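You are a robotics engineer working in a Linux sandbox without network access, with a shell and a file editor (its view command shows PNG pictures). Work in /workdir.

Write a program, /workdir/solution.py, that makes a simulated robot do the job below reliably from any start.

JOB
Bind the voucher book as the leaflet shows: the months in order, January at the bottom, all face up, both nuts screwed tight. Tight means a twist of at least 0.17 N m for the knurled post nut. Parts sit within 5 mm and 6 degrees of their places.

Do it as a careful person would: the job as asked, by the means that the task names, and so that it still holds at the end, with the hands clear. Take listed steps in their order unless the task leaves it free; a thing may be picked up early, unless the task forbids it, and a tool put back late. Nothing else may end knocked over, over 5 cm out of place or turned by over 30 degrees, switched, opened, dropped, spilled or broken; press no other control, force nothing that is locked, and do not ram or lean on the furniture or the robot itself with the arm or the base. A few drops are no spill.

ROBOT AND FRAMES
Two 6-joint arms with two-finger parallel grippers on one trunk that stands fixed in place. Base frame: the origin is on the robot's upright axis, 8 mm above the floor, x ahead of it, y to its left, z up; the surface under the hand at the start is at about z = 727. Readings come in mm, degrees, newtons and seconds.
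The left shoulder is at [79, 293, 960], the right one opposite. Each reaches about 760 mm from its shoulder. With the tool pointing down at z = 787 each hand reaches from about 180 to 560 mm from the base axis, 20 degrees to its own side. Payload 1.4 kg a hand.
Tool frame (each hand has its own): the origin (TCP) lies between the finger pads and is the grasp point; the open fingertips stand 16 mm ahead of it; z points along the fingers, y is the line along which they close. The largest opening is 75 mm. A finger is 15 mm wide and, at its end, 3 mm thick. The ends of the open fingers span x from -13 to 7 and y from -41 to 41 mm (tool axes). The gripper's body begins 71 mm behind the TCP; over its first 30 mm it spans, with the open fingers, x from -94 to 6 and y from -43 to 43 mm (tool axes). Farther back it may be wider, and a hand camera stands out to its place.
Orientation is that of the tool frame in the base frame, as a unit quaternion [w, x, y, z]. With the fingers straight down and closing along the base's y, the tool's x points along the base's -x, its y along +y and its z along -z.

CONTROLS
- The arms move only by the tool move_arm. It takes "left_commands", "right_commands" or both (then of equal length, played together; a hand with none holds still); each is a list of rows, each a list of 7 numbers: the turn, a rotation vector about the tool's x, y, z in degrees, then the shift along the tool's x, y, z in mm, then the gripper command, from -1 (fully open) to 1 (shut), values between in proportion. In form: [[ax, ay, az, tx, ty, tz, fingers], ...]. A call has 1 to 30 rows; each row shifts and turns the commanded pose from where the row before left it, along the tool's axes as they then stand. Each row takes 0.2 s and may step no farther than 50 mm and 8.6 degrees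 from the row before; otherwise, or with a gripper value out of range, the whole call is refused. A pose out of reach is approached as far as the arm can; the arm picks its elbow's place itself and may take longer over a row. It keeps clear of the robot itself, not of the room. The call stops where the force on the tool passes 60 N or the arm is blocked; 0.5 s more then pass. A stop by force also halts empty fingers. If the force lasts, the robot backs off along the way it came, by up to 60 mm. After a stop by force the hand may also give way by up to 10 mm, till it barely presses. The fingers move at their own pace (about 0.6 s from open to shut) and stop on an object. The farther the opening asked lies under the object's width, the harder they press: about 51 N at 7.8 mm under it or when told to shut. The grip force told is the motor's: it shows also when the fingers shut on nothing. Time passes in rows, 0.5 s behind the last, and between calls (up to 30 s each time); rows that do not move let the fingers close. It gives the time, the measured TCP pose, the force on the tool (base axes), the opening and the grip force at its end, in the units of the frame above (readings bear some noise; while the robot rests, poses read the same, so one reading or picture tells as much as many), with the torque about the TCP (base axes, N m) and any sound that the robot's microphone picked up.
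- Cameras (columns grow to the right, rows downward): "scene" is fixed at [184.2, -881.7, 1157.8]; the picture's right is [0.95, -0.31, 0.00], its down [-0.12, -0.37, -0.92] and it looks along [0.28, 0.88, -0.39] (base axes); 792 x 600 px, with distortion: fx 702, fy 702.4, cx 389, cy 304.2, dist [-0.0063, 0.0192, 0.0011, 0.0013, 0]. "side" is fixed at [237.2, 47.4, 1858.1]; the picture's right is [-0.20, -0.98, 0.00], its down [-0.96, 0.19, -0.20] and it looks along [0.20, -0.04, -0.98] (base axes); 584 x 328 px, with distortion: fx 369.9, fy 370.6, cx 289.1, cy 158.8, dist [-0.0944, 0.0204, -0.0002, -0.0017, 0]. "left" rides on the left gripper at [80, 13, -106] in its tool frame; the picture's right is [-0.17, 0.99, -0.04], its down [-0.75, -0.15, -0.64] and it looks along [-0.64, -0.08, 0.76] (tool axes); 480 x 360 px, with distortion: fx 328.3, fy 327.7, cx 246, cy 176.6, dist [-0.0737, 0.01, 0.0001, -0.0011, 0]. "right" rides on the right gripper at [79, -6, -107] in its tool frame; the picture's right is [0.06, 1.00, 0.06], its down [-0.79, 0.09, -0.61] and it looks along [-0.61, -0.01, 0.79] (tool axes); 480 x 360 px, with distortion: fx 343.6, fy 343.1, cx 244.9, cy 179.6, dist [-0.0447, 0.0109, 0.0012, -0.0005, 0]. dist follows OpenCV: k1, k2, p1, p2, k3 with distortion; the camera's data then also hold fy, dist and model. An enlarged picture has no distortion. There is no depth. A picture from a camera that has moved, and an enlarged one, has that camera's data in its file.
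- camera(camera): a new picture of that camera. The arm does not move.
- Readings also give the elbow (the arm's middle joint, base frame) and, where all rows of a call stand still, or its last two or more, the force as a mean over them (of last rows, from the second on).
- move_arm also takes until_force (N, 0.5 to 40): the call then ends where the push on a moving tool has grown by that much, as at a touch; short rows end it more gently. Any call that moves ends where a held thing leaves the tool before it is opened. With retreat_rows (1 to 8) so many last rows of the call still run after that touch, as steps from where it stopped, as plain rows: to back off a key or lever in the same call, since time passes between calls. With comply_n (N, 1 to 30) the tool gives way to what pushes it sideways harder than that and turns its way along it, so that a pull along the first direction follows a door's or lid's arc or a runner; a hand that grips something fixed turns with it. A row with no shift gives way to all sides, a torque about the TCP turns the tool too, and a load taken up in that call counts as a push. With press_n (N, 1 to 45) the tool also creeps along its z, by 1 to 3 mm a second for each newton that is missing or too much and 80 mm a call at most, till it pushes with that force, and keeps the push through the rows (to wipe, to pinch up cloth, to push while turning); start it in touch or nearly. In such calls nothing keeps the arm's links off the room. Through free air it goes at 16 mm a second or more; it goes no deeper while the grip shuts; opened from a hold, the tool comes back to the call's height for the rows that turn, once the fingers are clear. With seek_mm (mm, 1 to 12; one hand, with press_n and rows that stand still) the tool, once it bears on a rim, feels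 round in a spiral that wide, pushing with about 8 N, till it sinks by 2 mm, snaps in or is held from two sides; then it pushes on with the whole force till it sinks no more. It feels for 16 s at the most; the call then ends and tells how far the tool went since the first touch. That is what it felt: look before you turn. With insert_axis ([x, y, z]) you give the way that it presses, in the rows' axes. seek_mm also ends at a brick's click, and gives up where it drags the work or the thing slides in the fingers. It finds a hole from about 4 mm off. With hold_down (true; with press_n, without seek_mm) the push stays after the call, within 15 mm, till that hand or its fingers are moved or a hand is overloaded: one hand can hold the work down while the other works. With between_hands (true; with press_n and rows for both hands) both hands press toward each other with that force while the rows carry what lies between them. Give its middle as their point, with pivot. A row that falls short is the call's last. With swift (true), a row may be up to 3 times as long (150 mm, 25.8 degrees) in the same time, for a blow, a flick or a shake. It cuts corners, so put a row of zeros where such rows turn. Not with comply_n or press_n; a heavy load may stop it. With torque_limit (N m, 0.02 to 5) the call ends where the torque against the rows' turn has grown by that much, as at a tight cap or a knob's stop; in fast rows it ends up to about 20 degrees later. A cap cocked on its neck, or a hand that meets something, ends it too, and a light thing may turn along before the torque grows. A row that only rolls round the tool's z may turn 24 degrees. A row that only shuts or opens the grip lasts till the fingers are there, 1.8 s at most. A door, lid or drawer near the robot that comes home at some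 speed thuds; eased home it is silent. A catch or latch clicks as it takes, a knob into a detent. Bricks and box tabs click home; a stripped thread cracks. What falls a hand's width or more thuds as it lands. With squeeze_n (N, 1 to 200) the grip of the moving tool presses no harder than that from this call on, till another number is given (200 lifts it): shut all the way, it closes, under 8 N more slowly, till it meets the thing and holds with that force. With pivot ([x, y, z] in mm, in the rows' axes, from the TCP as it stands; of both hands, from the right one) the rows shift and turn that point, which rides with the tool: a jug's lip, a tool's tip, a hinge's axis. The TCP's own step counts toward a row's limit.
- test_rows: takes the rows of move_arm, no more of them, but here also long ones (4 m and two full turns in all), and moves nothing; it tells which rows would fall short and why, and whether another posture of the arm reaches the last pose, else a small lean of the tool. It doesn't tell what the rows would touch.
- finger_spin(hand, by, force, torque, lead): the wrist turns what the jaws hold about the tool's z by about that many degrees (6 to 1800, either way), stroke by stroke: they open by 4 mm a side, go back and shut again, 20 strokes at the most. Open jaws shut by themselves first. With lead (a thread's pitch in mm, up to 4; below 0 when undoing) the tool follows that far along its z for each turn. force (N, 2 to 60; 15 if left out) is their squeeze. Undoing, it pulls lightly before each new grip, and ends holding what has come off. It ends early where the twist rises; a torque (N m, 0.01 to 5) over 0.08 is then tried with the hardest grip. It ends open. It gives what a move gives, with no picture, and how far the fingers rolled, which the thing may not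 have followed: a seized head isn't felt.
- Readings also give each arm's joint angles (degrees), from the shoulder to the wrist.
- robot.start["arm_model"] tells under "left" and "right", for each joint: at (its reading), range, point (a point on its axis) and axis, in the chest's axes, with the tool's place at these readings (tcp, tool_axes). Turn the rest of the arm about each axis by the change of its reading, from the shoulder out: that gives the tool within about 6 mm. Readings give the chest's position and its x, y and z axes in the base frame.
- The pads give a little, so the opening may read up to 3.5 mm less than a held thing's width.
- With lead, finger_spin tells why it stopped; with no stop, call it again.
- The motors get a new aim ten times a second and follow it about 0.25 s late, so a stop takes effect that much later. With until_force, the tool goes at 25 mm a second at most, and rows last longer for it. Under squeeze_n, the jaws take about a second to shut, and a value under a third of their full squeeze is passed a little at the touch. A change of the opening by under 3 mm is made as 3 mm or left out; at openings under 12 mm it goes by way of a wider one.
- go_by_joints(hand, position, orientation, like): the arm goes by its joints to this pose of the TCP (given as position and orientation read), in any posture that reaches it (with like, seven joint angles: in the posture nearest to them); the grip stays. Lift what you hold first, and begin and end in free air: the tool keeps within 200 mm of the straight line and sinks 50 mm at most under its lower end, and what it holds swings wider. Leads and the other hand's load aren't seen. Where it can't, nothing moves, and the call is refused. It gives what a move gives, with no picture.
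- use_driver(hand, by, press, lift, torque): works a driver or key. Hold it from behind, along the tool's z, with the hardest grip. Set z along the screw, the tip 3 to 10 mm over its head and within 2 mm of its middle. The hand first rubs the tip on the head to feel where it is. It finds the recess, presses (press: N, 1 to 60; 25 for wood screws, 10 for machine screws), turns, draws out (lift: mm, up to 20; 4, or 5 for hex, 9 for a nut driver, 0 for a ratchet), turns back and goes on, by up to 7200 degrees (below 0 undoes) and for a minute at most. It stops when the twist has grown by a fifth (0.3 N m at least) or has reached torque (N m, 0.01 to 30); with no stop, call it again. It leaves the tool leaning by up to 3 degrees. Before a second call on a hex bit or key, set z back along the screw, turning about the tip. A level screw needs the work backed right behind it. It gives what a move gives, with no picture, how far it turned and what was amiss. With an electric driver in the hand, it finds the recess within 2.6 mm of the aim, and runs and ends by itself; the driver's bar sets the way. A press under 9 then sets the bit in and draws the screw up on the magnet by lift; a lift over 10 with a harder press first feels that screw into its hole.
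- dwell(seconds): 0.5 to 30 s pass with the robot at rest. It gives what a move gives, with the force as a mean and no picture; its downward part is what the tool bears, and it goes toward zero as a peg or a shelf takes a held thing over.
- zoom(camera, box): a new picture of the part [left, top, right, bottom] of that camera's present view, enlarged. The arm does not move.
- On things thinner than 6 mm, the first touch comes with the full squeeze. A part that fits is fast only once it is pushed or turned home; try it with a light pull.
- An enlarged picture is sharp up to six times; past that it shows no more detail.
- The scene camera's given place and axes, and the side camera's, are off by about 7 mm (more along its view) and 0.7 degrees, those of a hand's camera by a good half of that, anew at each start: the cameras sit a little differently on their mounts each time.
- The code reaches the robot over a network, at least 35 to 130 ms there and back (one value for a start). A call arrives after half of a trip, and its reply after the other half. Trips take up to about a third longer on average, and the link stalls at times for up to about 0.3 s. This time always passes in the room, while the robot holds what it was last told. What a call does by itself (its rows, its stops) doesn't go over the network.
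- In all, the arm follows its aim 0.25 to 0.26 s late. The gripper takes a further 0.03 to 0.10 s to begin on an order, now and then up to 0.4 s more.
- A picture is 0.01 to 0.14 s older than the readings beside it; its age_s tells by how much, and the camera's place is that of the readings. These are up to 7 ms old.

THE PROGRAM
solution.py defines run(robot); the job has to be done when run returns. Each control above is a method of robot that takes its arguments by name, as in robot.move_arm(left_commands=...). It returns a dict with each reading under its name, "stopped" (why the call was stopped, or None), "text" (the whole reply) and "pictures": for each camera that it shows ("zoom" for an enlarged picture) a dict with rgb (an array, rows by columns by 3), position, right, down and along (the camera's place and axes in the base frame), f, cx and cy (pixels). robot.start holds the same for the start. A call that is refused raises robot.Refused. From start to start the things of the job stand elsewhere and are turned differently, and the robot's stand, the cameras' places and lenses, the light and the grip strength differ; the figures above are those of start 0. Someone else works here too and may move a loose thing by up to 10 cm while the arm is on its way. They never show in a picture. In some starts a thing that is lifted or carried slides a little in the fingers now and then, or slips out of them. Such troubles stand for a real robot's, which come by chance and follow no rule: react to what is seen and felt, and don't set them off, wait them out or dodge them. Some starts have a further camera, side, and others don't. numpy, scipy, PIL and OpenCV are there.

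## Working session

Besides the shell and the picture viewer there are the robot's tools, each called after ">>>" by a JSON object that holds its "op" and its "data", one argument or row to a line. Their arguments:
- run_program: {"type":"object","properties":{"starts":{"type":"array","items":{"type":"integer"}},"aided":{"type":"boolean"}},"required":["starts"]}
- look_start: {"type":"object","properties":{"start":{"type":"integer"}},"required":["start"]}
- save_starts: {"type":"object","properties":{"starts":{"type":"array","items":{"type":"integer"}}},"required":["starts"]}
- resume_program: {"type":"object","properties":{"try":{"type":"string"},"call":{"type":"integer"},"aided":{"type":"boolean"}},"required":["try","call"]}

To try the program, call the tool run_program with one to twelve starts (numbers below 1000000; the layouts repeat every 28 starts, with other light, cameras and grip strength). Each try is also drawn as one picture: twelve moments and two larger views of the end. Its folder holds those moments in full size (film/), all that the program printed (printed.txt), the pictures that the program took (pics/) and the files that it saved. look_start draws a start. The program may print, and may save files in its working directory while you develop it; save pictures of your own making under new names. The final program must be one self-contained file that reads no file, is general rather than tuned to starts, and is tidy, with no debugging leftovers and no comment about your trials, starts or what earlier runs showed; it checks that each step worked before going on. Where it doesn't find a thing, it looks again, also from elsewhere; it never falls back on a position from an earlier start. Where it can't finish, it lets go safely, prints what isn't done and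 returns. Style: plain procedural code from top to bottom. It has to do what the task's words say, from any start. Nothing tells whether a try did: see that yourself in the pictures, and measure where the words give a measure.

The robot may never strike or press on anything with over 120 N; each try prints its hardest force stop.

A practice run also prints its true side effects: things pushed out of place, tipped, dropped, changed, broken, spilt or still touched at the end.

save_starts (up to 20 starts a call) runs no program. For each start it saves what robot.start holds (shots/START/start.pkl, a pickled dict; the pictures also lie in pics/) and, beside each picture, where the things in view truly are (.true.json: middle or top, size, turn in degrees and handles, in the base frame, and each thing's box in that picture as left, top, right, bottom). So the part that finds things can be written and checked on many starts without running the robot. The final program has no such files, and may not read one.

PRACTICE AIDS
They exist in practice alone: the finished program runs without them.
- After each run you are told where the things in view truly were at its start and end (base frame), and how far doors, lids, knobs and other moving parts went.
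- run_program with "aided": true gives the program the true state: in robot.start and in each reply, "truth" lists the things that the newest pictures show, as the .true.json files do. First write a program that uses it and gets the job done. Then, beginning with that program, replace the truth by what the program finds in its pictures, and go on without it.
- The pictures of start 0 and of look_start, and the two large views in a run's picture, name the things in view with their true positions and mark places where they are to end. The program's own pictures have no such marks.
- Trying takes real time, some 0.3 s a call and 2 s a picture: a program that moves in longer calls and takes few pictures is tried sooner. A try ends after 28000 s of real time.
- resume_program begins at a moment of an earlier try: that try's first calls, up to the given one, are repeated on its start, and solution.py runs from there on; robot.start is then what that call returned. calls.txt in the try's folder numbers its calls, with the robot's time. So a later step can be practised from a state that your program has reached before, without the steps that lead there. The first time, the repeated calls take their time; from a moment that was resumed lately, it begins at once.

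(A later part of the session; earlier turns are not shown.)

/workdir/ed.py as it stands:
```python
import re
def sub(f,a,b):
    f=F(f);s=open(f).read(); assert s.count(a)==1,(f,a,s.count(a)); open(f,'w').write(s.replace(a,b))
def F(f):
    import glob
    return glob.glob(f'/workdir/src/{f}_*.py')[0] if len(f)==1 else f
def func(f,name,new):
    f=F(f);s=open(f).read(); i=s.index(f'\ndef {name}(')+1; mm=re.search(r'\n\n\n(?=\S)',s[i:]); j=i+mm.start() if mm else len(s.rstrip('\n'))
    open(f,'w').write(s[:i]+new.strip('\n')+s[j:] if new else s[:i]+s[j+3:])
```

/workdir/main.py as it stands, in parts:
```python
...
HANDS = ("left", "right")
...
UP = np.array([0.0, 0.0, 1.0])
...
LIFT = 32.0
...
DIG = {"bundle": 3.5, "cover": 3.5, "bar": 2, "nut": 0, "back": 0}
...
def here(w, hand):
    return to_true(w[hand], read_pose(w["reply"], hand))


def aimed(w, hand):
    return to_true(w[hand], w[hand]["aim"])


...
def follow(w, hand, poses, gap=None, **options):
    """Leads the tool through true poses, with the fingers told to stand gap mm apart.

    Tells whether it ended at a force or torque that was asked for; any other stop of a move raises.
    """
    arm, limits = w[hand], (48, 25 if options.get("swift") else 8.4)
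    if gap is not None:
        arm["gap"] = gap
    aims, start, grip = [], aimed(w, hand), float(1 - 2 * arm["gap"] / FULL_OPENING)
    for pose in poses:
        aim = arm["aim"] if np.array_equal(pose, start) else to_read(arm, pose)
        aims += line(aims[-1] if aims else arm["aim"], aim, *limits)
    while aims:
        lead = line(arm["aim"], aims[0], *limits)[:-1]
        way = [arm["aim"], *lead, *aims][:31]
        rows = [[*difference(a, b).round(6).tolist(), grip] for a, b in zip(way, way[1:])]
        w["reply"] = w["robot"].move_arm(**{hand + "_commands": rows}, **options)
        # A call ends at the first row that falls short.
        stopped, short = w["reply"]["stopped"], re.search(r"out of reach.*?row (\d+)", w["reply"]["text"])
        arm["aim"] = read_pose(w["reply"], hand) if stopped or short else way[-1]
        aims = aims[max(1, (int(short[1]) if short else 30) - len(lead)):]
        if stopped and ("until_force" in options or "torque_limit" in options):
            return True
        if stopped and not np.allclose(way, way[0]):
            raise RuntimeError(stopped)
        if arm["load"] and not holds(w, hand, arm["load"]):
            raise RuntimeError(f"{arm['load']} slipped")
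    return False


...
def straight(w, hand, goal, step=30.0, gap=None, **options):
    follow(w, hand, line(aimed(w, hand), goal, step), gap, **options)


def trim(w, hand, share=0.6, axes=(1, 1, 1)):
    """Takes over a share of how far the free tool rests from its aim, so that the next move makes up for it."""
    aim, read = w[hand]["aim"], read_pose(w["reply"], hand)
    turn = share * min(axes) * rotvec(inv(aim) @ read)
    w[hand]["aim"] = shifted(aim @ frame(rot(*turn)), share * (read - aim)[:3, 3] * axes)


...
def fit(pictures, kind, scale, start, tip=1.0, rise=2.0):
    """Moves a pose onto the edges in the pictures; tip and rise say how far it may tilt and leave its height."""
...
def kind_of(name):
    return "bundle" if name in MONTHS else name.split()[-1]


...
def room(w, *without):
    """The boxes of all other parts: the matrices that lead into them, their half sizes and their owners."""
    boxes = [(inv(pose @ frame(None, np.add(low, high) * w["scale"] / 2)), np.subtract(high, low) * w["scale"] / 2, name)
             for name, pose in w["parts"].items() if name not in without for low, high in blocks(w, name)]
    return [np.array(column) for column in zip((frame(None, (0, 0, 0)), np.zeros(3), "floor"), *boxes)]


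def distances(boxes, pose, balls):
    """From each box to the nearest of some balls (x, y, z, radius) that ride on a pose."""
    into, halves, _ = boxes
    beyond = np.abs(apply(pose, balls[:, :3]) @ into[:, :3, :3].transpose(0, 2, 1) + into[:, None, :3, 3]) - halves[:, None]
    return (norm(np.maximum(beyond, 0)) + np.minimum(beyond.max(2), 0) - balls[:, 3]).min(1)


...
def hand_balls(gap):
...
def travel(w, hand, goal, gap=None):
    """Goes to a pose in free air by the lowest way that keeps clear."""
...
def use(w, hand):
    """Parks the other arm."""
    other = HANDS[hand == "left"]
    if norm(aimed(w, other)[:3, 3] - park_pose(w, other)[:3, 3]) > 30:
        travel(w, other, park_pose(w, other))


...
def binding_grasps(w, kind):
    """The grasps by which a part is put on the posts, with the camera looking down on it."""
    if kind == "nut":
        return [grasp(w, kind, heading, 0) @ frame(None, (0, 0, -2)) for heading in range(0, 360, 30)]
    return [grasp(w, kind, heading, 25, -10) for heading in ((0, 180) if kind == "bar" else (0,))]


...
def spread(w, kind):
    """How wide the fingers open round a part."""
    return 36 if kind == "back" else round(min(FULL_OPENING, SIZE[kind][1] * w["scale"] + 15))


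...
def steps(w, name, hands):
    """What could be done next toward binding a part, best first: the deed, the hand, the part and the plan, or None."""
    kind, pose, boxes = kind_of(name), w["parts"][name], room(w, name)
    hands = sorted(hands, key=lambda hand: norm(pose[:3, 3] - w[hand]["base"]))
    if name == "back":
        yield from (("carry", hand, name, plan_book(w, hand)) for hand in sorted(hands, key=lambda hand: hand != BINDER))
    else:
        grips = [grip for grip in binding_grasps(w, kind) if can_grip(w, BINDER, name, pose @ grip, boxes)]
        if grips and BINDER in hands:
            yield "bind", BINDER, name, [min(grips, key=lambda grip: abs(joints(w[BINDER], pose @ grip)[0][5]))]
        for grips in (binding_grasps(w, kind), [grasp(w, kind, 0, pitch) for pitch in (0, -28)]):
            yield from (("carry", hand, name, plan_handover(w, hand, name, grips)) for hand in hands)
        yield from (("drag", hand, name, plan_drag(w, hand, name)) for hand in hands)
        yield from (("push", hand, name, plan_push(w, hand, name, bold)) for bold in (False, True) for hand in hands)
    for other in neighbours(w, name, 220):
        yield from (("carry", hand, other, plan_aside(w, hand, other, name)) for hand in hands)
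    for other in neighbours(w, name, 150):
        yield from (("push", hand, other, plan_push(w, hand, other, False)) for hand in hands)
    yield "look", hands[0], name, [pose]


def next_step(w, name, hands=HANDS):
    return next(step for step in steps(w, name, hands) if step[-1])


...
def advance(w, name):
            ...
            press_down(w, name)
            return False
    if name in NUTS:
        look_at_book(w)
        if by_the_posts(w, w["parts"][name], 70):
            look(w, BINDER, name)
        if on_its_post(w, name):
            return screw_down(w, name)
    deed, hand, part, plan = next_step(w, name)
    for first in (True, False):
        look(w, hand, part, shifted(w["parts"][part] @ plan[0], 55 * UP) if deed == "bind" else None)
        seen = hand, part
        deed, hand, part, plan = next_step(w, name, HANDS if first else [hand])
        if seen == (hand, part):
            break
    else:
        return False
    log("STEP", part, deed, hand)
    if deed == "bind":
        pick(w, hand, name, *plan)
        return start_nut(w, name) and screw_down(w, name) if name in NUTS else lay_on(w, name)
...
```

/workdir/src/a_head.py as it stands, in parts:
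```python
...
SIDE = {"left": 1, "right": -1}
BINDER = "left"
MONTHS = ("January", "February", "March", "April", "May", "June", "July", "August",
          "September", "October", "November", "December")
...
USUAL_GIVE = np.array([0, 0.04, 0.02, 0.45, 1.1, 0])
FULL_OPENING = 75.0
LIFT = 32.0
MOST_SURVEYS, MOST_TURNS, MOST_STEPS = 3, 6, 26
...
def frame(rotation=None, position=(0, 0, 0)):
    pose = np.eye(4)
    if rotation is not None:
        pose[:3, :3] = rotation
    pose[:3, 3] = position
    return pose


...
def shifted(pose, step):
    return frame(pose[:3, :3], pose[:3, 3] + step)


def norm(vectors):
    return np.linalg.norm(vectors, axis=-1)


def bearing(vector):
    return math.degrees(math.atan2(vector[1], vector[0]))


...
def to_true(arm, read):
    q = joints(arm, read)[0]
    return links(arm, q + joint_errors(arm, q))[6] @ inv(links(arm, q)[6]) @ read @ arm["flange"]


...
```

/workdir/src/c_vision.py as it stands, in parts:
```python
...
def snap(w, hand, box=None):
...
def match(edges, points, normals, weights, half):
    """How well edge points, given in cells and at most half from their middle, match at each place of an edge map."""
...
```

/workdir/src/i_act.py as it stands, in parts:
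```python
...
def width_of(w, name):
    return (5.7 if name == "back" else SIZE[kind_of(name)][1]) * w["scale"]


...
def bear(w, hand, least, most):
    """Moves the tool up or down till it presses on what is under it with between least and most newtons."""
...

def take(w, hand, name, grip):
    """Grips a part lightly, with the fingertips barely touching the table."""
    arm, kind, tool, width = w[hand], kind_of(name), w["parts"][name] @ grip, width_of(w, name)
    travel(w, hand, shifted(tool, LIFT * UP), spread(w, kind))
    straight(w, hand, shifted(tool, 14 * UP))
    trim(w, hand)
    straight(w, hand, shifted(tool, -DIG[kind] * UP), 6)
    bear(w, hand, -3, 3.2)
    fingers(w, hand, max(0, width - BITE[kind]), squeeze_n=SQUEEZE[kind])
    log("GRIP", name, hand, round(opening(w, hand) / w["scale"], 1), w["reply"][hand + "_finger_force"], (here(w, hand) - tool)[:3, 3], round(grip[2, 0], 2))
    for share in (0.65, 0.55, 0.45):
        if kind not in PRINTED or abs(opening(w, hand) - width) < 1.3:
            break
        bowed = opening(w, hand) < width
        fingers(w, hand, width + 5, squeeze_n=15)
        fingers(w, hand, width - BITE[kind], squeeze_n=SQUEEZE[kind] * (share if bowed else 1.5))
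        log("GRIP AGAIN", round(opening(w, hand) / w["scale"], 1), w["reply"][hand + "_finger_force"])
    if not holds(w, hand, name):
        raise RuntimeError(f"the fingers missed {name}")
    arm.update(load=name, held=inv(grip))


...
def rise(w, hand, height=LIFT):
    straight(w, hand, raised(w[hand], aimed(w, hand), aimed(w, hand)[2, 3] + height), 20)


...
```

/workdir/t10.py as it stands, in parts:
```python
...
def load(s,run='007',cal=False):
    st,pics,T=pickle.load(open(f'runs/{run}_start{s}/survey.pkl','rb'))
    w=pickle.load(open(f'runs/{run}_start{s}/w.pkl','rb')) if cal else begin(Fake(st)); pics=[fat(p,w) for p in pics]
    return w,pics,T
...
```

```bash
cd /workdir && W=170 ./L 045_start14 | awk '/^CK 286/{f=1} /^CK 343/{f=0} f'; W=130 ./S 045_start14 | awk '/^CK 380/{f=1} f' | head -24; head -c 0 /dev/null; grep -v "^ " runs/045_start14/log.txt | head -8; cat P
```

```text
CK 286 ('February',) 1079
 #287 t=537.8 l n=6 p=[597.7, 491.1, 813.6] F=[4.2, 3.0, -0.6]  gap=74.9 grip=0.1 
SEEN February 0.98 [-0.22 0.29 -1.12 3.41 -0.38 -2.18]
STEP February carry left
 #289 t=545.2 l n=30 p=[568.1, 481.0, 836.4] F=[1.5, 0.6, 0.5]  gap=68.9 grip=0.0 
 #290 t=548.5 l n=14 p=[623.5, 472.4, 791.2] F=[2.2, 1.2, 0.9]  gap=68.9 grip=0.0 
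 #291 t=549.3 l n=1 p=[623.6, 472.2, 770.7] F=[0.2, -0.6, 1.4]  gap=68.9 grip=0.0 
 #292 t=550.6 l n=4 p=[629.3, 478.8, 764.1] F=[0.1, -0.2, 9.7]  gap=68.9 grip=0.2 
 #293 t=551.4 l n=1 p=[629.6, 478.8, 765.0] F=[3.3, -0.9, 8.1]  gap=68.9 grip=0.2 
 #294 t=552.1 l n=1 p=[629.5, 478.8, 765.5] F=[4.1, -0.2, 6.6]  gap=68.9 grip=0.1 
 #295 t=552.9 l n=1 p=[629.2, 479.0, 766.1] F=[6.5, 0.8, 3.8]  gap=69.0 grip=0.2 
 #296 t=553.6 l n=1 p=[628.8, 479.1, 766.1] F=[4.5, 0.4, 3.6]  gap=69.0 grip=1.1 
 #297 t=554.4 l n=1 p=[628.1, 478.8, 766.4] F=[-1.4, -0.2, 4.2]  gap=69.0 grip=0.1 
 #298 t=556.5 l n=3 {'squeeze_n': 5} p=[627.5, 477.1, 767.0] F=[-1.81, -0.49, 3.51]  gap=50.1 grip=0.1 
GRIP February left 52.2 0.1 [ 5.51 4.92 11.33] 0.26
 #299 t=557.9 l n=3 {'squeeze_n': 15} p=[626.9, 478.0, 766.9] F=[-4.82, -0.63, 3.16]  gap=59.1 grip=0.4 
 #300 t=559.2 l n=3 {'squeeze_n': 3.25} p=[627.7, 477.7, 766.8] F=[-2.4, -0.37, 3.27]  gap=52.3 grip=0.2 
GRIP AGAIN 54.5 0.2
 #301 t=560.5 l n=3 {'squeeze_n': 15} p=[626.8, 477.7, 766.4] F=[2.69, 0.09, 4.63]  gap=59.1 grip=0.0 
 #302 t=561.9 l n=3 {'squeeze_n': 2.75} p=[627.3, 477.5, 766.7] F=[0.92, -0.27, 4.66]  gap=50.3 grip=0.1 
GRIP AGAIN 52.4 0.1
 #303 t=563.3 l n=3 {'squeeze_n': 15} p=[626.5, 478.0, 766.8] F=[1.79, -0.18, 4.49]  gap=58.2 grip=0.0 
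 #304 t=565.6 l n=3 {'squeeze_n': 2.25} p=[626.4, 477.4, 766.4] F=[0.79, -0.21, 3.91]  gap=49.1 grip=0.1 
GRIP AGAIN 51.2 0.1
MISHAP the fingers missed February
 #305 t=567.3 l n=3 p=[619.9, 472.0, 807.1] F=[-2.6, -0.3, -1.2]  gap=49.1 grip=0.0 
 #306 t=568.5 r n=1 p=[282.5, -420.7, 958.0] F=[1.24, -0.48, 0.38]  gap=69.2 grip=0.0 
CK 306 ('February',) 1108
 #307 t=570.3 l n=3 p=[615.0, 452.1, 805.9] F=[6.0, 0.0, -1.7]  gap=75.0 grip=0.1 
SEEN February 0.99 [ 0.05 0. -1.78 -9.03 -0.09 2.78]
STEP February carry left
 #309 t=577.6 l n=26 p=[619.4, 466.8, 792.7] F=[5.5, 0.7, -1.3]  gap=69.0 grip=0.1 
 #310 t=578.4 l n=1 p=[619.9, 467.4, 775.1] F=[-7.0, -1.1, 0.5]  gap=69.0 grip=0.0 
 #311 t=579.8 l n=4 p=[628.6, 468.9, 765.4] F=[-6.7, -1.1, 7.9]  gap=68.9 grip=0.2 
 #312 t=580.5 l n=1 p=[628.9, 469.7, 765.8] F=[1.9, -0.9, 9.0]  gap=68.9 grip=0.0 
 #313 t=581.2 l n=1 p=[628.7, 469.3, 766.2] F=[-2.2, -1.0, 7.0]  gap=69.0 grip=0.1 
 #314 t=582.2 l n=1 p=[628.5, 468.9, 767.0] F=[-5.0, -0.4, 3.4]  gap=69.2 grip=0.1 
 #315 t=582.9 l n=1 p=[627.1, 468.5, 767.4] F=[-7.2, -1.0, 2.1]  gap=69.0 grip=0.2 
 #316 t=585.1 l n=3 {'squeeze_n': 5} p=[627.5, 467.7, 767.9] F=[-1.71, -0.37, 3.58]  gap=50.1 grip=0.0 
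GRIP February left 52.2 0.0 [7.03 1.8 7.97] -0.47
 #317 t=586.5 l n=3 {'squeeze_n': 15} p=[626.5, 468.0, 768.0] F=[-4.34, -1.06, 2.35]  gap=59.1 grip=0.7 
 #318 t=587.8 l n=3 {'squeeze_n': 3.25} p=[627.6, 467.8, 767.9] F=[3.74, 0.59, 4.25]  gap=52.3 grip=0.1 
GRIP AGAIN 54.5 0.1
 #319 t=589.0 l n=3 {'squeeze_n': 15} p=[626.8, 468.0, 767.9] F=[-3.33, -0.71, 2.52]  gap=59.1 grip=0.9 
 #320 t=591.0 l n=3 {'squeeze_n': 2.75} p=[627.1, 467.6, 767.8] F=[0.61, -0.22, 3.84]  gap=49.1 grip=0.0 
GRIP AGAIN 51.2 0.0
 #321 t=592.2 l n=3 {'squeeze_n': 15} p=[626.6, 468.0, 767.7] F=[3.19, 0.45, 4.13]  gap=58.2 grip=0.0 
 #322 t=594.1 l n=3 {'squeeze_n': 2.25} p=[626.9, 467.7, 767.9] F=[0.26, 0.02, 3.67]  gap=49.3 grip=0.1 
GRIP AGAIN 51.4 0.1
MISHAP the fingers missed February
 #323 t=595.8 l n=3 p=[618.9, 464.9, 807.1] F=[4.9, 0.2, -1.1]  gap=51.4 grip=0.1 
 #324 t=596.5 r n=1 p=[282.5, -420.7, 958.0] F=[1.44, -0.2, 0.35]  gap=69.2 grip=0.0 
CK 324 ('February',) 1134
 #325 t=601.2 l n=12 p=[597.0, 495.5, 811.3] F=[3.4, 2.7, -1.8]  gap=75.0 grip=0.0 
SEEN February 0.97 [-0.17 0.01 -0.44 -0.67 -3.16 -3.12]
STEP February carry left
 #327 t=606.7 l n=15 p=[622.4, 482.1, 792.1] F=[-5.4, -1.7, 0.2]  gap=69.0 grip=0.1 
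 #328 t=607.5 l n=1 p=[621.0, 482.6, 770.7] F=[6.3, 1.2, -0.5]  gap=69.0 grip=0.0 
 #329 t=608.7 l n=3 p=[631.1, 485.8, 767.1] F=[-0.3, -0.5, 12.6]  gap=68.8 grip=0.1 
 #330 t=609.4 l n=1 p=[631.5, 485.1, 767.9] F=[-4.7, -1.3, 7.3]  gap=69.0 grip=0.0 
 #331 t=610.2 l n=1 p=[631.7, 485.0, 768.4] F=[-4.7, -1.2, 5.3]  gap=69.0 grip=0.3 
 #332 t=610.9 l n=1 p=[631.7, 485.0, 768.4] F=[-5.1, -1.9, 5.1]  gap=69.2 grip=0.7 
 #333 t=611.7 l n=1 p=[631.8, 485.4, 768.9] F=[2.4, 0.7, 5.2]  gap=69.0 grip=0.0 
 #334 t=612.4 l n=1 p=[631.2, 485.3, 769.0] F=[5.2, 1.4, 4.5]  gap=69.0 grip=0.3 
 #335 t=614.6 l n=3 {'squeeze_n': 5} p=[629.2, 484.5, 769.7] F=[-0.95, -0.15, 3.73]  gap=50.4 grip=0.1 
GRIP February left 52.5 0.1 [ 8.47 2.74 12.29] -0.47
 #336 t=615.9 l n=3 {'squeeze_n': 15} p=[628.1, 484.4, 769.3] F=[2.3, 0.36, 5.45]  gap=58.2 grip=0.1 
 #337 t=618.1 l n=3 {'squeeze_n': 3.25} p=[627.8, 485.6, 769.9] F=[-0.3, -0.15, 4.13]  gap=52.3 grip=2.0 
GRIP AGAIN 54.5 2.0
 #338 t=619.3 l n=3 {'squeeze_n': 15} p=[627.6, 485.0, 769.5] F=[-1.3, -0.2, 3.84]  gap=58.4 grip=0.9 
 #339 t=621.1 l n=3 {'squeeze_n': 2.75} p=[628.1, 485.1, 769.4] F=[-0.44, -0.12, 4.13]  gap=49.5 grip=0.4 
GRIP AGAIN 51.6 0.4
 #340 t=622.5 l n=3 {'squeeze_n': 15} p=[627.8, 485.0, 769.3] F=[0.82, 0.36, 4.41]  gap=58.4 grip=0.1 
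 #341 t=623.9 l n=3 {'squeeze_n': 2.25} p=[628.9, 485.6, 769.7] F=[-0.61, -0.23, 4.0]  gap=49.5 grip=0.3 
GRIP AGAIN 51.6 0.3
MISHAP the fingers missed February
 #342 t=625.0 l n=3 p=[612.2, 479.7, 808.6] F=[6.5, 1.3, -1.8]  gap=49.5 grip=0.0 
 #343 t=625.8 r n=1 p=[282.5, -420.7, 957.9] F=[1.06, -0.3, 0.67]  gap=69.2 grip=0.1 
CK 380 ('February',) 1222
SEEN February 0.98 [-0.05 -0.08 -1.15 -7.14 -3.32 -0.43]
STEP February carry left
GRIP February left 53.4 0.0 [8.26 2.24 10.73] -0.47
GRIP AGAIN 52.4 0.0
GRIP AGAIN 51.4 0.0
GRIP AGAIN 53.6 0.3
MISHAP the fingers missed February
CK 398 ('February',) 1248
SEEN February 0.99 [0.15 -0.1 -0.58 -6.38 0.16 -0.13]
SEEN November 0.89 [0.78 -0.34 0.26 1.27 2.02 -1.23]
STEP February carry left
GRIP February left 52.4 0.9 [9.06 3.65 11.67] -0.47
GRIP AGAIN 51.5 0.1
GRIP AGAIN 53.6 0.4
GRIP AGAIN 51.6 0.6
MISHAP the fingers missed February
CK 417 ('February',) 1278
SEEN February 0.99 [-0.03 -0.02 -1.11 -7.97 -1.14 -0.03]
SEEN November 0.92 [-0.25 -0.12 0.07 -0.56 -0.07 -0.03]
STEP February carry left
GRIP February left 55.5 6.3 [-0.54 1.48 0.31] -0.66
CK 432 ('February',) 1309
SEEN February 0.98 [0.19 0.75 -0.24 2.94 -0.85 7.79]
CK 0 ([],) 0
19 [724.82  96.27   0.41   1.98]
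25 [729.24  95.46   0.5    2.33]
54 [728.91  95.95   0.5    2.28]
month costs [-0.22  0.29  0.   -0.11  0.1   0.12  0.13  0.4   0.63  0.83  0.92  1.29] 13
CK 72 ('back',) 733
SEEN back 0.84 [-0.    0.    0.35 -1.76 -1.79  3.43]
SEEN first nut 0.83 [-0.    0.   -0.   -4.26  1.71  0.32]
#!/usr/bin/env python
import sys; sys.path.insert(0,'/workdir')
import glob,pickle,cv2,os
from mont import mont
d=sorted(glob.glob('/workdir/runs/'+sys.argv[1]))[-1];ns=[]
for a in sys.argv[2].split(','):
    a=a.split('-');ns+=range(int(a[0]),int(a[-1])+1)
ims=[]
for n in ns:
    if os.path.exists(f'{d}/p/{n}.pkl'):
        im=pickle.load(open(f'{d}/p/{n}.pkl','rb'))['rgb'].copy();cv2.putText(im,str(n),(5,25),0,.9,(255,0,0),2);ims.append(im)
mont(ims,'/workdir/v/a.jpg',int(sys.argv[3]) if len(sys.argv)>3 else 5,int(sys.argv[4]) if len(sys.argv)>4 else 300)
```

```bash
cd /workdir && ./P 045_start14 236-420 4 400
```

```text
(no output)
```

View /workdir/v/a.jpg

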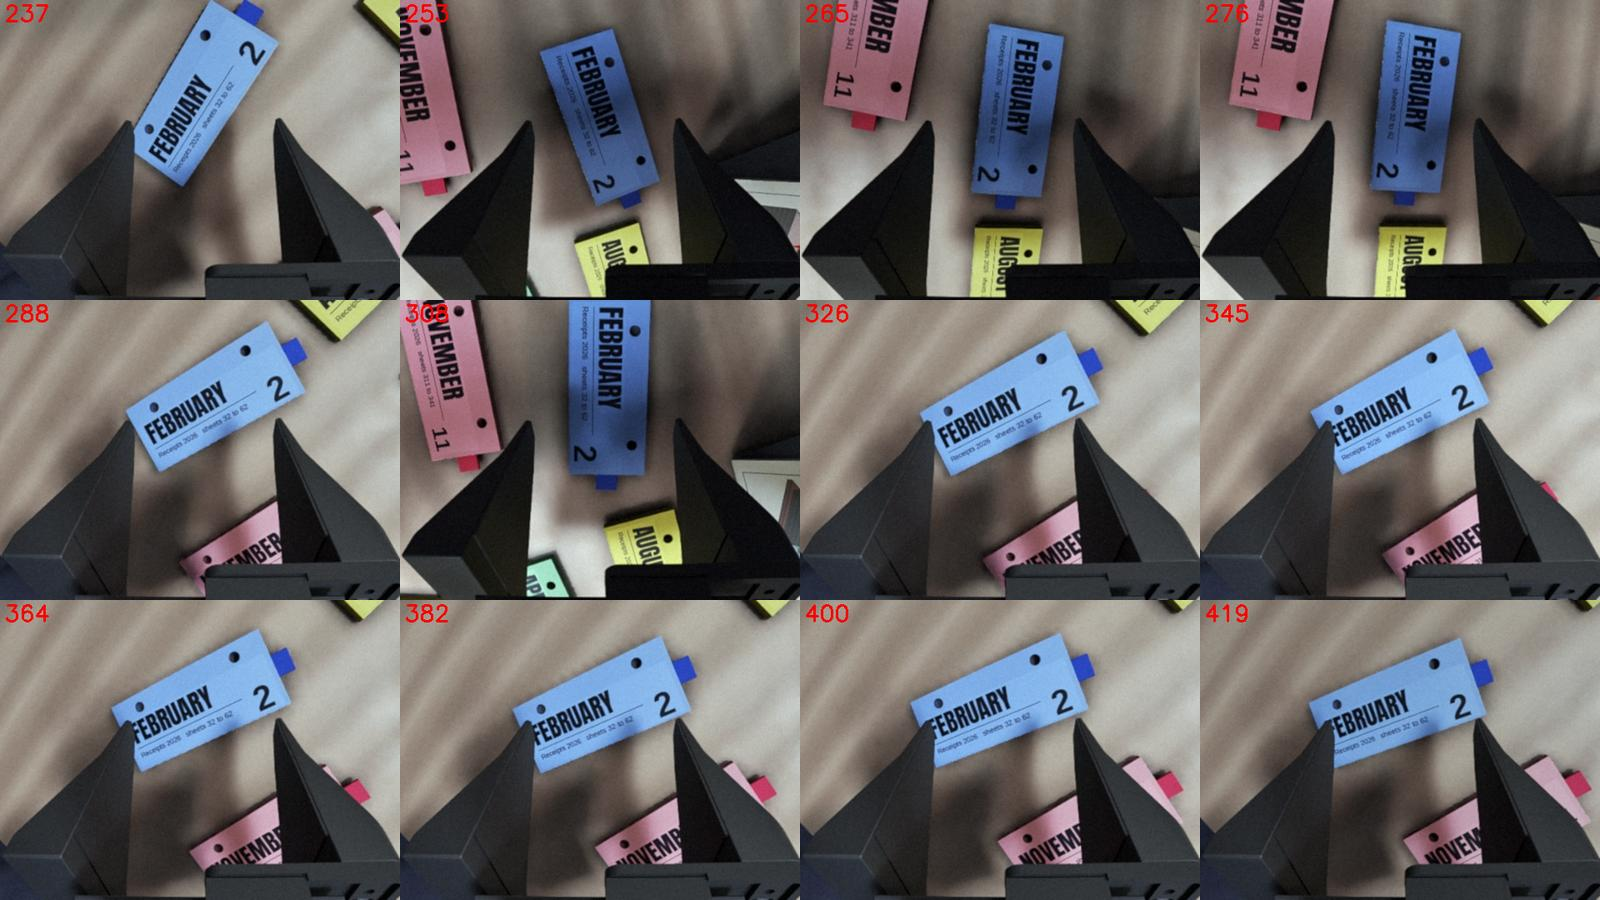

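```bash
cd /workdir && cat > t62.py <<'E'
import re,glob,numpy as np,collections
D=collections.defaultdict(list)
for f in sorted(glob.glob('runs/04[2-5]*/log.txt')):
    if '045_start9' in f: continue
    for l in open(f):
        g=re.match(r'GRIP (.*) (left|right) ([\d.]+) ([\d.]+) \[(.*)\] (\S+)',l)
        if g:
            v=np.array(g[5].split(),float);k=g[1].split()[-1];k=k if k.islower() else 'bundle'
            D[k].append(v)
            if v[2]>5 or float(g[4])<1 or np.hypot(*v[:2])>6: print(f[5:17],l.strip())
for k,v in D.items(): v=np.array(v);print(k,len(v),np.percentile(v[:,2],[0,5,50,95,99,100]).round(1))
E
python t62.py
```

```text
042_start0/l GRIP bar left 6.3 0.1 [-0.71 -1.22 -4.58] 0.42
042_start3/l GRIP back left 5.0 51.4 [ 6.13 -3.17  3.04] -0.5
042_start3/l GRIP second nut left 16.2 0.2 [ 1.66 -0.33 -0.81] 0.0
043_start4/l GRIP bar left 6.3 0.1 [ 3.76 -0.1  -0.35] -0.63
043_start5/l GRIP back left 0.0 43.6 [-21.93  10.24   6.68] -0.5
043_start5/l GRIP back left 0.0 44.2 [-32.61   8.73   3.6 ] -0.5
043_start8/l GRIP August left 54.4 0.0 [6.03 1.98 8.52] 0.42
045_start14/ GRIP February left 52.2 0.1 [ 5.51  4.92 11.33] 0.26
045_start14/ GRIP February left 52.2 0.0 [7.03 1.8  7.97] -0.47
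045_start14/ GRIP February left 52.5 0.1 [ 8.47  2.74 12.29] -0.47
045_start14/ GRIP February left 52.5 0.7 [ 9.14  2.85 10.34] -0.47
045_start14/ GRIP February left 52.4 0.2 [ 7.25  3.43 10.84] -0.47
045_start14/ GRIP February left 53.4 0.0 [ 8.26  2.24 10.73] -0.47
045_start14/ GRIP February left 52.4 0.9 [ 9.06  3.65 11.67] -0.47
back 26 [-3.5 -3.1 -0.8  3.5  5.9  6.7]
bundle 414 [-7.3 -1.5  0.6  2.4 10.7 12.3]
cover 35 [-6.8 -5.8  0.4  2.3  2.7  2.8]
bar 33 [-7.2 -4.1 -1.1  2.4  2.7  2.8]
nut 68 [-2.2 -1.4  0.1  0.9  1.8  3.1]
```

```bash
cd /workdir && cat R && python - <<'E'
from ed import *
sub('a','FULL_OPENING = 75.0\n','TRUNK = (190.0, 450.0, 855.0)\nFULL_OPENING = 75.0\n')
sub('f','''    """The boxes of all other parts: the matrices''','''    """The boxes of the trunk and all other parts: the matrices''')
sub('f','''zip((frame(None, (0, 0, 0)), np.zeros(3), "floor"), *boxes)''','''zip((np.eye(4), TRUNK, "trunk"), *boxes)''')
sub('g','frame(None, (0, 0, -2)) for heading in range(0, 360, 30)]','frame(None, (0, 0, -2)) for heading in range(0, 360, 15)]')
sub('g','''    hands = sorted(hands, key=lambda hand: norm(pose[:3, 3] - w[hand]["base"]))
''','')
sub('g','def next_step(w, name, hands=HANDS):','def next_step(w, name, hands):')
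sub('j','''    deed, hand, part, plan = next_step(w, name)
''','''    nearer = HANDS[int(w["parts"][name][1, 3] < 0)]
    deed, hand, part, plan = next_step(w, name, [nearer, OTHER[nearer]])
''')
sub('j','HANDS if first else [hand])','[hand, OTHER[hand]] if first else [hand])')
sub('a','BINDER = "left"\n','OTHER = {"left": "right", "right": "left"}\nBINDER = "left"\n')
sub('f','''    other = HANDS[hand == "left"]
''','''    other = OTHER[hand]
''')
sub('b','''    while aims:
''','''    shortfalls = 0
    while aims:
''')
sub('b','''        if stopped and ("until_force"''','''        shortfalls += bool(short)
        if shortfalls > 4:
            raise RuntimeError("the arm can't go that way")
        if stopped and ("until_force"''')
sub('src/i_act.py','''def take(w, hand, name, grip):
    """Grips a part lightly, with the fingertips barely touching the table."""
    arm, kind, tool, width = w[hand], kind_of(name), w["parts"][name] @ grip, width_of(w, name)
    travel(w, hand, shifted(tool, LIFT * UP), spread(w, kind))
    straight(w, hand, shifted(tool, 14 * UP))
    trim(w, hand)
    straight(w, hand, shifted(tool, -DIG[kind] * UP), 6)
    bear(w, hand, -3, 3.2)
''','''def straddle(w, hand, name, grip):
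    """Lowers the open fingers round a part till they barely touch; tells whether they got down beside it."""
    kind, tool = kind_of(name), w["parts"][name] @ grip
    travel(w, hand, shifted(tool, LIFT * UP), spread(w, kind))
    straight(w, hand, shifted(tool, 14 * UP))
    trim(w, hand)
    straight(w, hand, shifted(tool, -DIG[kind] * UP), 6)
    bear(w, hand, -3, 3.2)
    log("STRADDLE", (here(w, hand) - tool)[:3, 3])
    return (here(w, hand) - tool)[2, 3] < 6


def line_up(w, hand, name):
    """Corrects a part's place across the fingers by a look from the hand that hovers over it."""
    picture, pose = snap(w, hand), w["parts"][name]
    across = picture["tool"][:3, 1] * (1, 1, 0)
    best = max((fit([picture], kind_of(name), w["scale"], shifted(pose, step * across), 1, 3) for step in (0, -6, 6, -12, 12)),
               key=lambda result: result["score"])
    log("LINE UP", round(best["score"], 2), round(best["seen"], 2), (best["pose"] - pose)[:3, 3], across)
    if best["score"] > 0.6:
        w["parts"][name] = shifted(pose, across * (across @ (best["pose"] - pose)[:3, 3]))


def take(w, hand, name, grip):
    """Grips a part lightly."""
    arm, kind, width = w[hand], kind_of(name), width_of(w, name)
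    if not straddle(w, hand, name, grip):
        rise(w, hand, 24)
        line_up(w, hand, name)
        straddle(w, hand, name, grip)
''')
sub('src/i_act.py','(here(w, hand) - tool)[:3, 3], round(grip[2, 0], 2))','(here(w, hand) - w["parts"][name] @ grip)[:3, 3], round(grip[2, 0], 2))')
E
cat > t63.py <<'E'
from dev import *
from m import *
for d,n,name,hands in (('045_start9',97,'January',['right','left']),('045_start9',143,'January',['left','right']),('045_start16',1442,'second nut',['left','right']),('045_start16',1442,'second nut',['right','left'])):
    w=pickle.load(open(f'runs/{d}/ck{n}.pkl','rb'));t=time.time()
    deed,hand,part,plan=next_step(w,name,hands);print(d,n,w['parts'][name][:3,3],deed,hand,part,plan[-1][:3,3],bearing(plan[-1][:3,0]),time.time()-t)
    if n==143:
        T=w['parts'][name]@binding_grasps(w,'bundle')[0];print(distances(room(w,name),T,hand_balls(69))[0],distances(room(w,name),aimed(w,'left'),hand_balls(69))[0])
# how near did past poses come to the trunk
for d in sorted(glob.glob('runs/045_start1*')):
    ck=sorted(glob.glob(d+'/ck*.pkl'),key=lambda f:int(f.split('ck')[1][:-4]));w=pickle.load(open(ck[-1],'rb'));b=room(w);D=[]
    for f in glob.glob(d+'/p/*.pkl'):
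        p=pickle.load(open(f,'rb'));D.append((round(distances(b,to_true(w[p['hand']],p['read']),hand_balls(round(p['gap'])))[0]),p['n']))
    print(d,sorted(D)[:5])
E
python t63.py
```

```text
#!/bin/bash
# ./R run call [parts...]: driver that resumes from a checkpoint
run=$1; n=$2; shift; shift
cat > /workdir/solution.py <<F
import sys; sys.path.insert(0,'/workdir')
from harness import *
def run(robot):
    w=from_ck(robot,'$run',$n);names=[x.replace('_',' ') for x in "$*".split()]
    if not names: log("END",m.bind(w)); return m.withdraw(w)
    for n in names:
        if not m.insist(w,18,m.advance,n): break
        if n in m.LAYERS: del w["parts"][n]
        if n in m.ORDER: w["bound"].append(n)
    checkpoint(w,'end')
F
045_start9 97 [573.78 -62.08 742.22] carry right January [517.    60.   742.22] -90.0 1.8357775211334229
045_start9 143 [292.2  -58.97 744.66] carry left January [311.   -30.   742.22] 59.99999999999999 0.3129441738128662
-35.673928979113725 -17.618110767924634
045_start16 1442 [ 335.44 -150.59  739.79] bind left second nut [ 0.   -0.    4.27] -150.0 0.004723310470581055
045_start16 1442 [ 335.44 -150.59  739.79] bind left second nut [ 0.   -0.    4.27] -150.0 0.004197359085083008
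runs/045_start10 [(25, 124), (25, 125), (25, 126), (25, 220), (25, 221)]
runs/045_start11 [(62, 490), (78, 806), (78, 807), (86, 64), (95, 800)]
runs/045_start12 [(26, 117), (26, 118), (26, 119), (28, 750), (28, 751)]
runs/045_start13 [(53, 124), (53, 125), (53, 126), (55, 572), (55, 573)]
runs/045_start14 [(-13, 434), (-11, 490), (-9, 209), (27, 960), (45, 207)]
runs/045_start15 [(26, 488), (26, 683), (26, 684), (26, 685), (28, 146)]
runs/045_start16 [(5, 777), (14, 314), (39, 1045), (74, 1117), (75, 1099)]
runs/045_start17 [(-2, 611), (4, 207), (32, 392), (48, 579), (48, 580)]
runs/045_start19 [(9, 277), (53, 682), (65, 918), (66, 924), (67, 925)]
```

```bash
cd /workdir && for d in runs/045_start1*; do echo "$d: $(grep ^STEP $d/log.txt | grep bind | sed 's/STEP //; s/ bind left//' | uniq -c | awk '$1>1' | sed 's/  */ /g' | tr '\n' ';')  TIPS: $(grep -c ^TIPS $d/log.txt) TIP: $(grep -c '^TIP ' $d/log.txt)"; done;  W=130 ./S 045_start14 | awk '/^CK (180|432|488) /{f=1;print;next} /^CK/{f=0} f' | head -60; ./R 045_start14 286 February
```

```text
runs/045_start10:   TIPS: 17 TIP: 2
runs/045_start11:   TIPS: 15 TIP: 2
runs/045_start12:  2 February; 3 November;  TIPS: 15 TIP: 2
runs/045_start13:   TIPS: 14 TIP: 2
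runs/045_start14:  2 January; 2 June;  TIPS: 19 TIP: 2
runs/045_start15:  3 January;  TIPS: 16 TIP: 2
runs/045_start16:  2 cover;  TIPS: 15 TIP: 1
runs/045_start17:   TIPS: 16 TIP: 2
runs/045_start19:   TIPS: 14 TIP: 2
CK 180 ('January',) 920
SEEN January 0.98 [-0.05 0.09 -0.29 3.36 10.44 2.24]
STEP January bind left
GRIP January left 55.9 6.5 [0.6 -1.13 3.28] 0.42
HELD 0.98 [0.22 1.4 1.1 0.62 0.31 -1.33]
HELD 0.98 [-0.15 -0.18 0.02 -0.04 0.04 0.08]
TIPS [3.36 -1.92 -0.8 -2.56] [0.01 0.05] 77.2
SEEN back 0.97 [-0. 0. -179.99 6.26 -2.23 2.72]
CK 432 ('February',) 1309
SEEN February 0.98 [0.19 0.75 -0.24 2.94 -0.85 7.79]
STEP February bind left
GRIP February left 55.7 5.5 [0.64 -0.28 1.22] 0.42
HELD 0.93 [0.8 0.94 0.1 -0. 0.08 -1.01]
HELD 0.91 [-0.61 -0.03 0.12 0.01 0.01 -0.01]
TIPS [-0.16 -0.48 0. 0. ] [0.77 0.88] 79.5
OVER [-0.07 -1.34 3.94 -0.22 -1.24 4.33]
HELD 0.95 [-0.67 -3.65 0.03 -0.27 -0.03 2.65]
DOWN [-0.17 -1.22 -4.78 -0.21 -1.03 -0.05]
HELD 0.93 [-0.43 -0.09 0. -0.15 0.06 -0.84]
TIPS [1.12 0.48 0.96 0.32] [0.77 0.88] 80.2
OVER [-0.49 0.66 4.35 -0.25 0.51 4.38]
HELD 0.9 [0.3 1.1 0.16 0.33 0.08 -0.33]
DOWN [-1.18 -0.14 -4.64 -1.16 -0.14 -5.9 ]
HELD 0.74 [0.69 -0.73 -0.38 -0.25 -0.03 0.32]
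DEEP [-0.21 0.55 -13.88 -0.91 1. -13.28]
PRINT February 0.98 [-0.48 -0.68 -0.06 -0.31 -1.65 -0.73]
HEIGHTS [-1.39 -0.43]
```

>>> {"op": "resume_program", "data": {
  "try": "045_start14",
  "call": 286
}}

```text
start 14: the program ran to its end; ended at 652 s after 79 calls; force stops 0; side effects: none; picture: runs/047_start14/film.png
truly, at the start (base frame, mm): voucher book back middle [519.0, 96.0, 790.0], turned -86.0 degrees; january receipt bundle middle [582.0, -71.0, 735.0], turned -85.0 degrees; february receipt bundle middle [676.0, 498.0, 735.0], turned -76.0 degrees; march receipt bundle middle [407.0, -272.0, 735.0], turned -48.0 degrees; april receipt bundle middle [532.0, 301.0, 735.0], turned -83.0 degrees; may receipt bundle middle [712.0, -253.0, 735.0], turned -100.0 degrees; june receipt bundle middle [319.0, 451.0, 735.0], turned -108.0 degrees; july receipt bundle middle [379.0, -77.0, 735.0], turned -114.0 degrees; august receipt bundle middle [627.0, 321.0, 735.0], turned -87.0 degrees; september receipt bundle middle [422.0, 288.0, 735.0], turned -104.0 degrees; october receipt bundle middle [612.0, -277.0, 735.0], turned -82.0 degrees; november receipt bundle middle [520.0, 516.0, 735.0], turned -95.0 degrees; december receipt bundle middle [674.0, -92.0, 735.0], turned -82.0 degrees; voucher book cover middle [607.0, 149.0, 744.0], turned 103.0 degrees; clamp bar middle [677.0, 156.0, 746.0], turned -82.0 degrees; knurled post nut middle [415.0, 109.0, 738.0], turned -73.0 degrees
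truly, at the end (base frame, mm): voucher book back middle [331.0, 141.0, 790.0], turned -123.0 degrees; january receipt bundle middle [331.0, 143.0, 742.0], turned -123.0 degrees; february receipt bundle middle [333.0, 143.0, 749.0], turned -123.0 degrees; march receipt bundle middle [407.0, -272.0, 735.0], turned -48.0 degrees; april receipt bundle middle [532.0, 301.0, 735.0], turned -83.0 degrees; may receipt bundle middle [712.0, -253.0, 735.0], turned -100.0 degrees; june receipt bundle middle [319.0, 451.0, 735.0], turned -108.0 degrees; july receipt bundle middle [379.0, -77.0, 735.0], turned -114.0 degrees; august receipt bundle middle [627.0, 321.0, 735.0], turned -87.0 degrees; september receipt bundle middle [422.0, 288.0, 735.0], turned -104.0 degrees; october receipt bundle middle [612.0, -277.0, 735.0], turned -82.0 degrees; november receipt bundle middle [520.0, 516.0, 735.0], turned -95.0 degrees; december receipt bundle middle [674.0, -92.0, 735.0], turned -82.0 degrees; voucher book cover middle [607.0, 149.0, 744.0], turned 103.0 degrees; clamp bar middle [677.0, 156.0, 746.0], turned -82.0 degrees; knurled post nut middle [415.0, 109.0, 738.0], turned -73.0 degrees
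```

```bash
cd /workdir && W=150 ./S 047_start14 | head -40; W=130 ./S 045_start14 | awk '/^CK (72|87) /{f=1;print;next} /^CK/{f=0} f' | head -20;  W=130 ./S 045_start15 | grep -A14 "STEP January bind" | head -50; ./P 047_start14 286-330 4 400
```

```text
CK 286 ('February',) 403
SEEN February 0.98 [-0.26 0.21 -1.19 3.28 -0.65 -2.55]
STEP February carry left
STRADDLE [7.03 6.54 11.22]
LINE UP 0.47 1.0 [-0.39 0.2 7.07] [0.98 -0.2 -0. ]
STRADDLE [7.87 3.91 10.74]
GRIP February left 53.6 0.2 [8.71 4.23 10.98] 0.26
GRIP AGAIN 51.6 0.1
GRIP AGAIN 51.8 0.0
GRIP AGAIN 51.8 0.1
MISHAP the fingers missed February
CK 315 ('February',) 441
SEEN February 0.98 [0.04 0.05 -2.66 -12.47 7.24 2.76]
STEP February carry left
STRADDLE [1.03 0.23 -1.04]
GRIP February left 55.7 4.3 [-0.28 1.4 -0.95] -0.66
CK 328 ('February',) 471
SEEN February 0.98 [-0.24 0.12 -1.46 -2.34 7.84 4.29]
SEEN first nut 0.9 [0. 0. 0. 12.55 -5.36 1.98]
SEEN second nut 0.88 [0. 0. -0. 8.4 -2.88 1.6 ]
STEP February carry left
STRADDLE [0.64 -0.51 -2.74]
GRIP February left 55.7 6.3 [1.07 -0.94 -2.58] 0.0
CK 339 ('February',) 486
SEEN February 0.98 [-0.37 0.3 -0.53 2.55 -5.8 2.17]
STEP February bind left
STRADDLE [0.28 -1.41 -0.09]
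GRIP February left 55.7 5.8 [-1.19 -1.29 -0.75] 0.42
HELD 0.92 [0.39 5.16 -0.14 -0.62 0.01 -2.26]
HELD 0.93 [-0.07 0.14 -0.02 0.11 -0. 0.04]
TIPS [-0.16 -0.64 -0.16 -0.16] [0.78 0.87] 79.6
OVER [-0.54 -0.39 2.9 -0.68 -0.3 3.17]
HELD 0.96 [-0.46 -0.18 -0.03 -0.14 0.06 0.11]
DOWN [-0.32 0.24 -4.56 -0.78 0.53 -4.02]
HELD 0.87 [0.29 0.26 -0.05 0.21 -0.01 0.18]
DEEP [0.13 -0. -12.36 -0.14 0.16 -12.48]
PRINT February 0.99 [0.1 0.45 0.54 0.17 -1.41 -0.33]
HEIGHTS [0.01 -0.62]
CK 365 end 529
CK 72 ('back',) 733
SEEN back 0.84 [-0. 0. 0.35 -1.76 -1.79 3.43]
SEEN first nut 0.83 [-0. 0. -0. -4.26 1.71 0.32]
STEP back carry left
GRIP back left 5.0 56.0 [0.28 1.37 -0.93] -0.5
SEEN back 0.95 [0. -0. 177.63 3. -2.43 -1.01]
CK 87 ('January',) 771
SEEN January 0.98 [-0.67 -0.12 0.09 -1.48 -0.36 0.52]
SEEN December 0.99 [-0.03 0.31 0.23 -1.77 -0.21 -0.08]
STEP January carry right
GRIP January right 55.7 5.6 [0.68 1.64 0.24] -0.68
STEP January bind left
 #108 t=190.4 move_arm l n=3 {'squeeze_n': 5} p=[510.9, 21.1, 761.0] F=[-0.32, 0.53, 2.05] M=[0.02, 0.01, 0.0] gap=55.1 grip=18.7 
GRIP January left 55.2 18.7 [3.84 -1.6 1.54] 0.42
 #109 t=192.3 move_arm l n=3 p=[506.9, 24.0, 789.0] F=[0.6, -0.1, -0.9] M=[-0.03, 0.0, 0.03] gap=55.1 grip=9.7 stopped in row 3 (l
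MISHAP stopped in row 3 (left hand): the held thing left the tool; the commanded pose is now the measured one
CK 115 ('January',) 784
SEEN January 0.97 [-0.03 -0.07 -2.1 1.9 0.33 0.95]
STEP January bind left
 #125 t=210.5 move_arm l n=3 {'squeeze_n': 5} p=[505.9, 18.6, 760.7] F=[0.57, 0.46, 0.86] M=[0.03, 0.01, -0.03] gap=55.6 grip=11.8
GRIP January left 55.7 11.8 [0.78 -0.05 -0.07] 0.42
 #126 t=212.0 move_arm l n=3 p=[504.2, 19.1, 792.9] F=[0.7, -1.3, -0.3] M=[0.0, 0.04, -0.01] gap=55.8 grip=11.7 stopped in row 3 (
MISHAP stopped in row 3 (left hand): the held thing left the tool; the commanded pose is now the measured one
 #127 t=213.4 move_arm l n=2 p=[504.0, 19.7, 813.1] F=[0.6, -0.1, -0.2] M=[-0.01, 0.03, 0.01] gap=55.6 grip=11.6 stopped in row 2 
MISHAP stopped in row 2 (left hand): the held thing left the tool; the commanded pose is now the measured one
CK 133 ('January',) 804
SEEN January 0.96 [-0.08 -0.18 -0.85 1.7 0.97 0.92]
STEP January bind left
GRIP January left 55.9 6.1 [0.43 -1.11 0.44] 0.42
HELD 0.98 [-0.4 0.92 -1.3 1.15 -0.33 -0.69]
HELD 0.99 [-0.18 -0.01 0.04 0.03 -0.02 0.07]
TIPS [3.36 2.08 2.4 0.48] [0.75 0.74] 81.8
OVER [-0.29 -0.24 3.58 -0.25 -0.25 3.66]
HELD 0.96 [-0.17 -0.31 -0.03 -0.06 -0.08 0.32]
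DOWN [0.59 1.34 -5.25 0.59 1.34 -4.75]
HELD 0.93 [0.61 -0.01 -0.1 -0.05 -0.04 -0.01]
DEEP [0.64 0.1 -13.24 0.34 0.19 -12.97]
PRINT January 0.98 [0.01 -0.43 -0.32 0.45 1.28 -3. ]
HEIGHTS [-3.3 -2.7]
CK 159 ('February',) 843
SEEN February 0.98 [0.18 -0.16 -0.03 -2.86 -2.19 0.49]
STEP February push left
```

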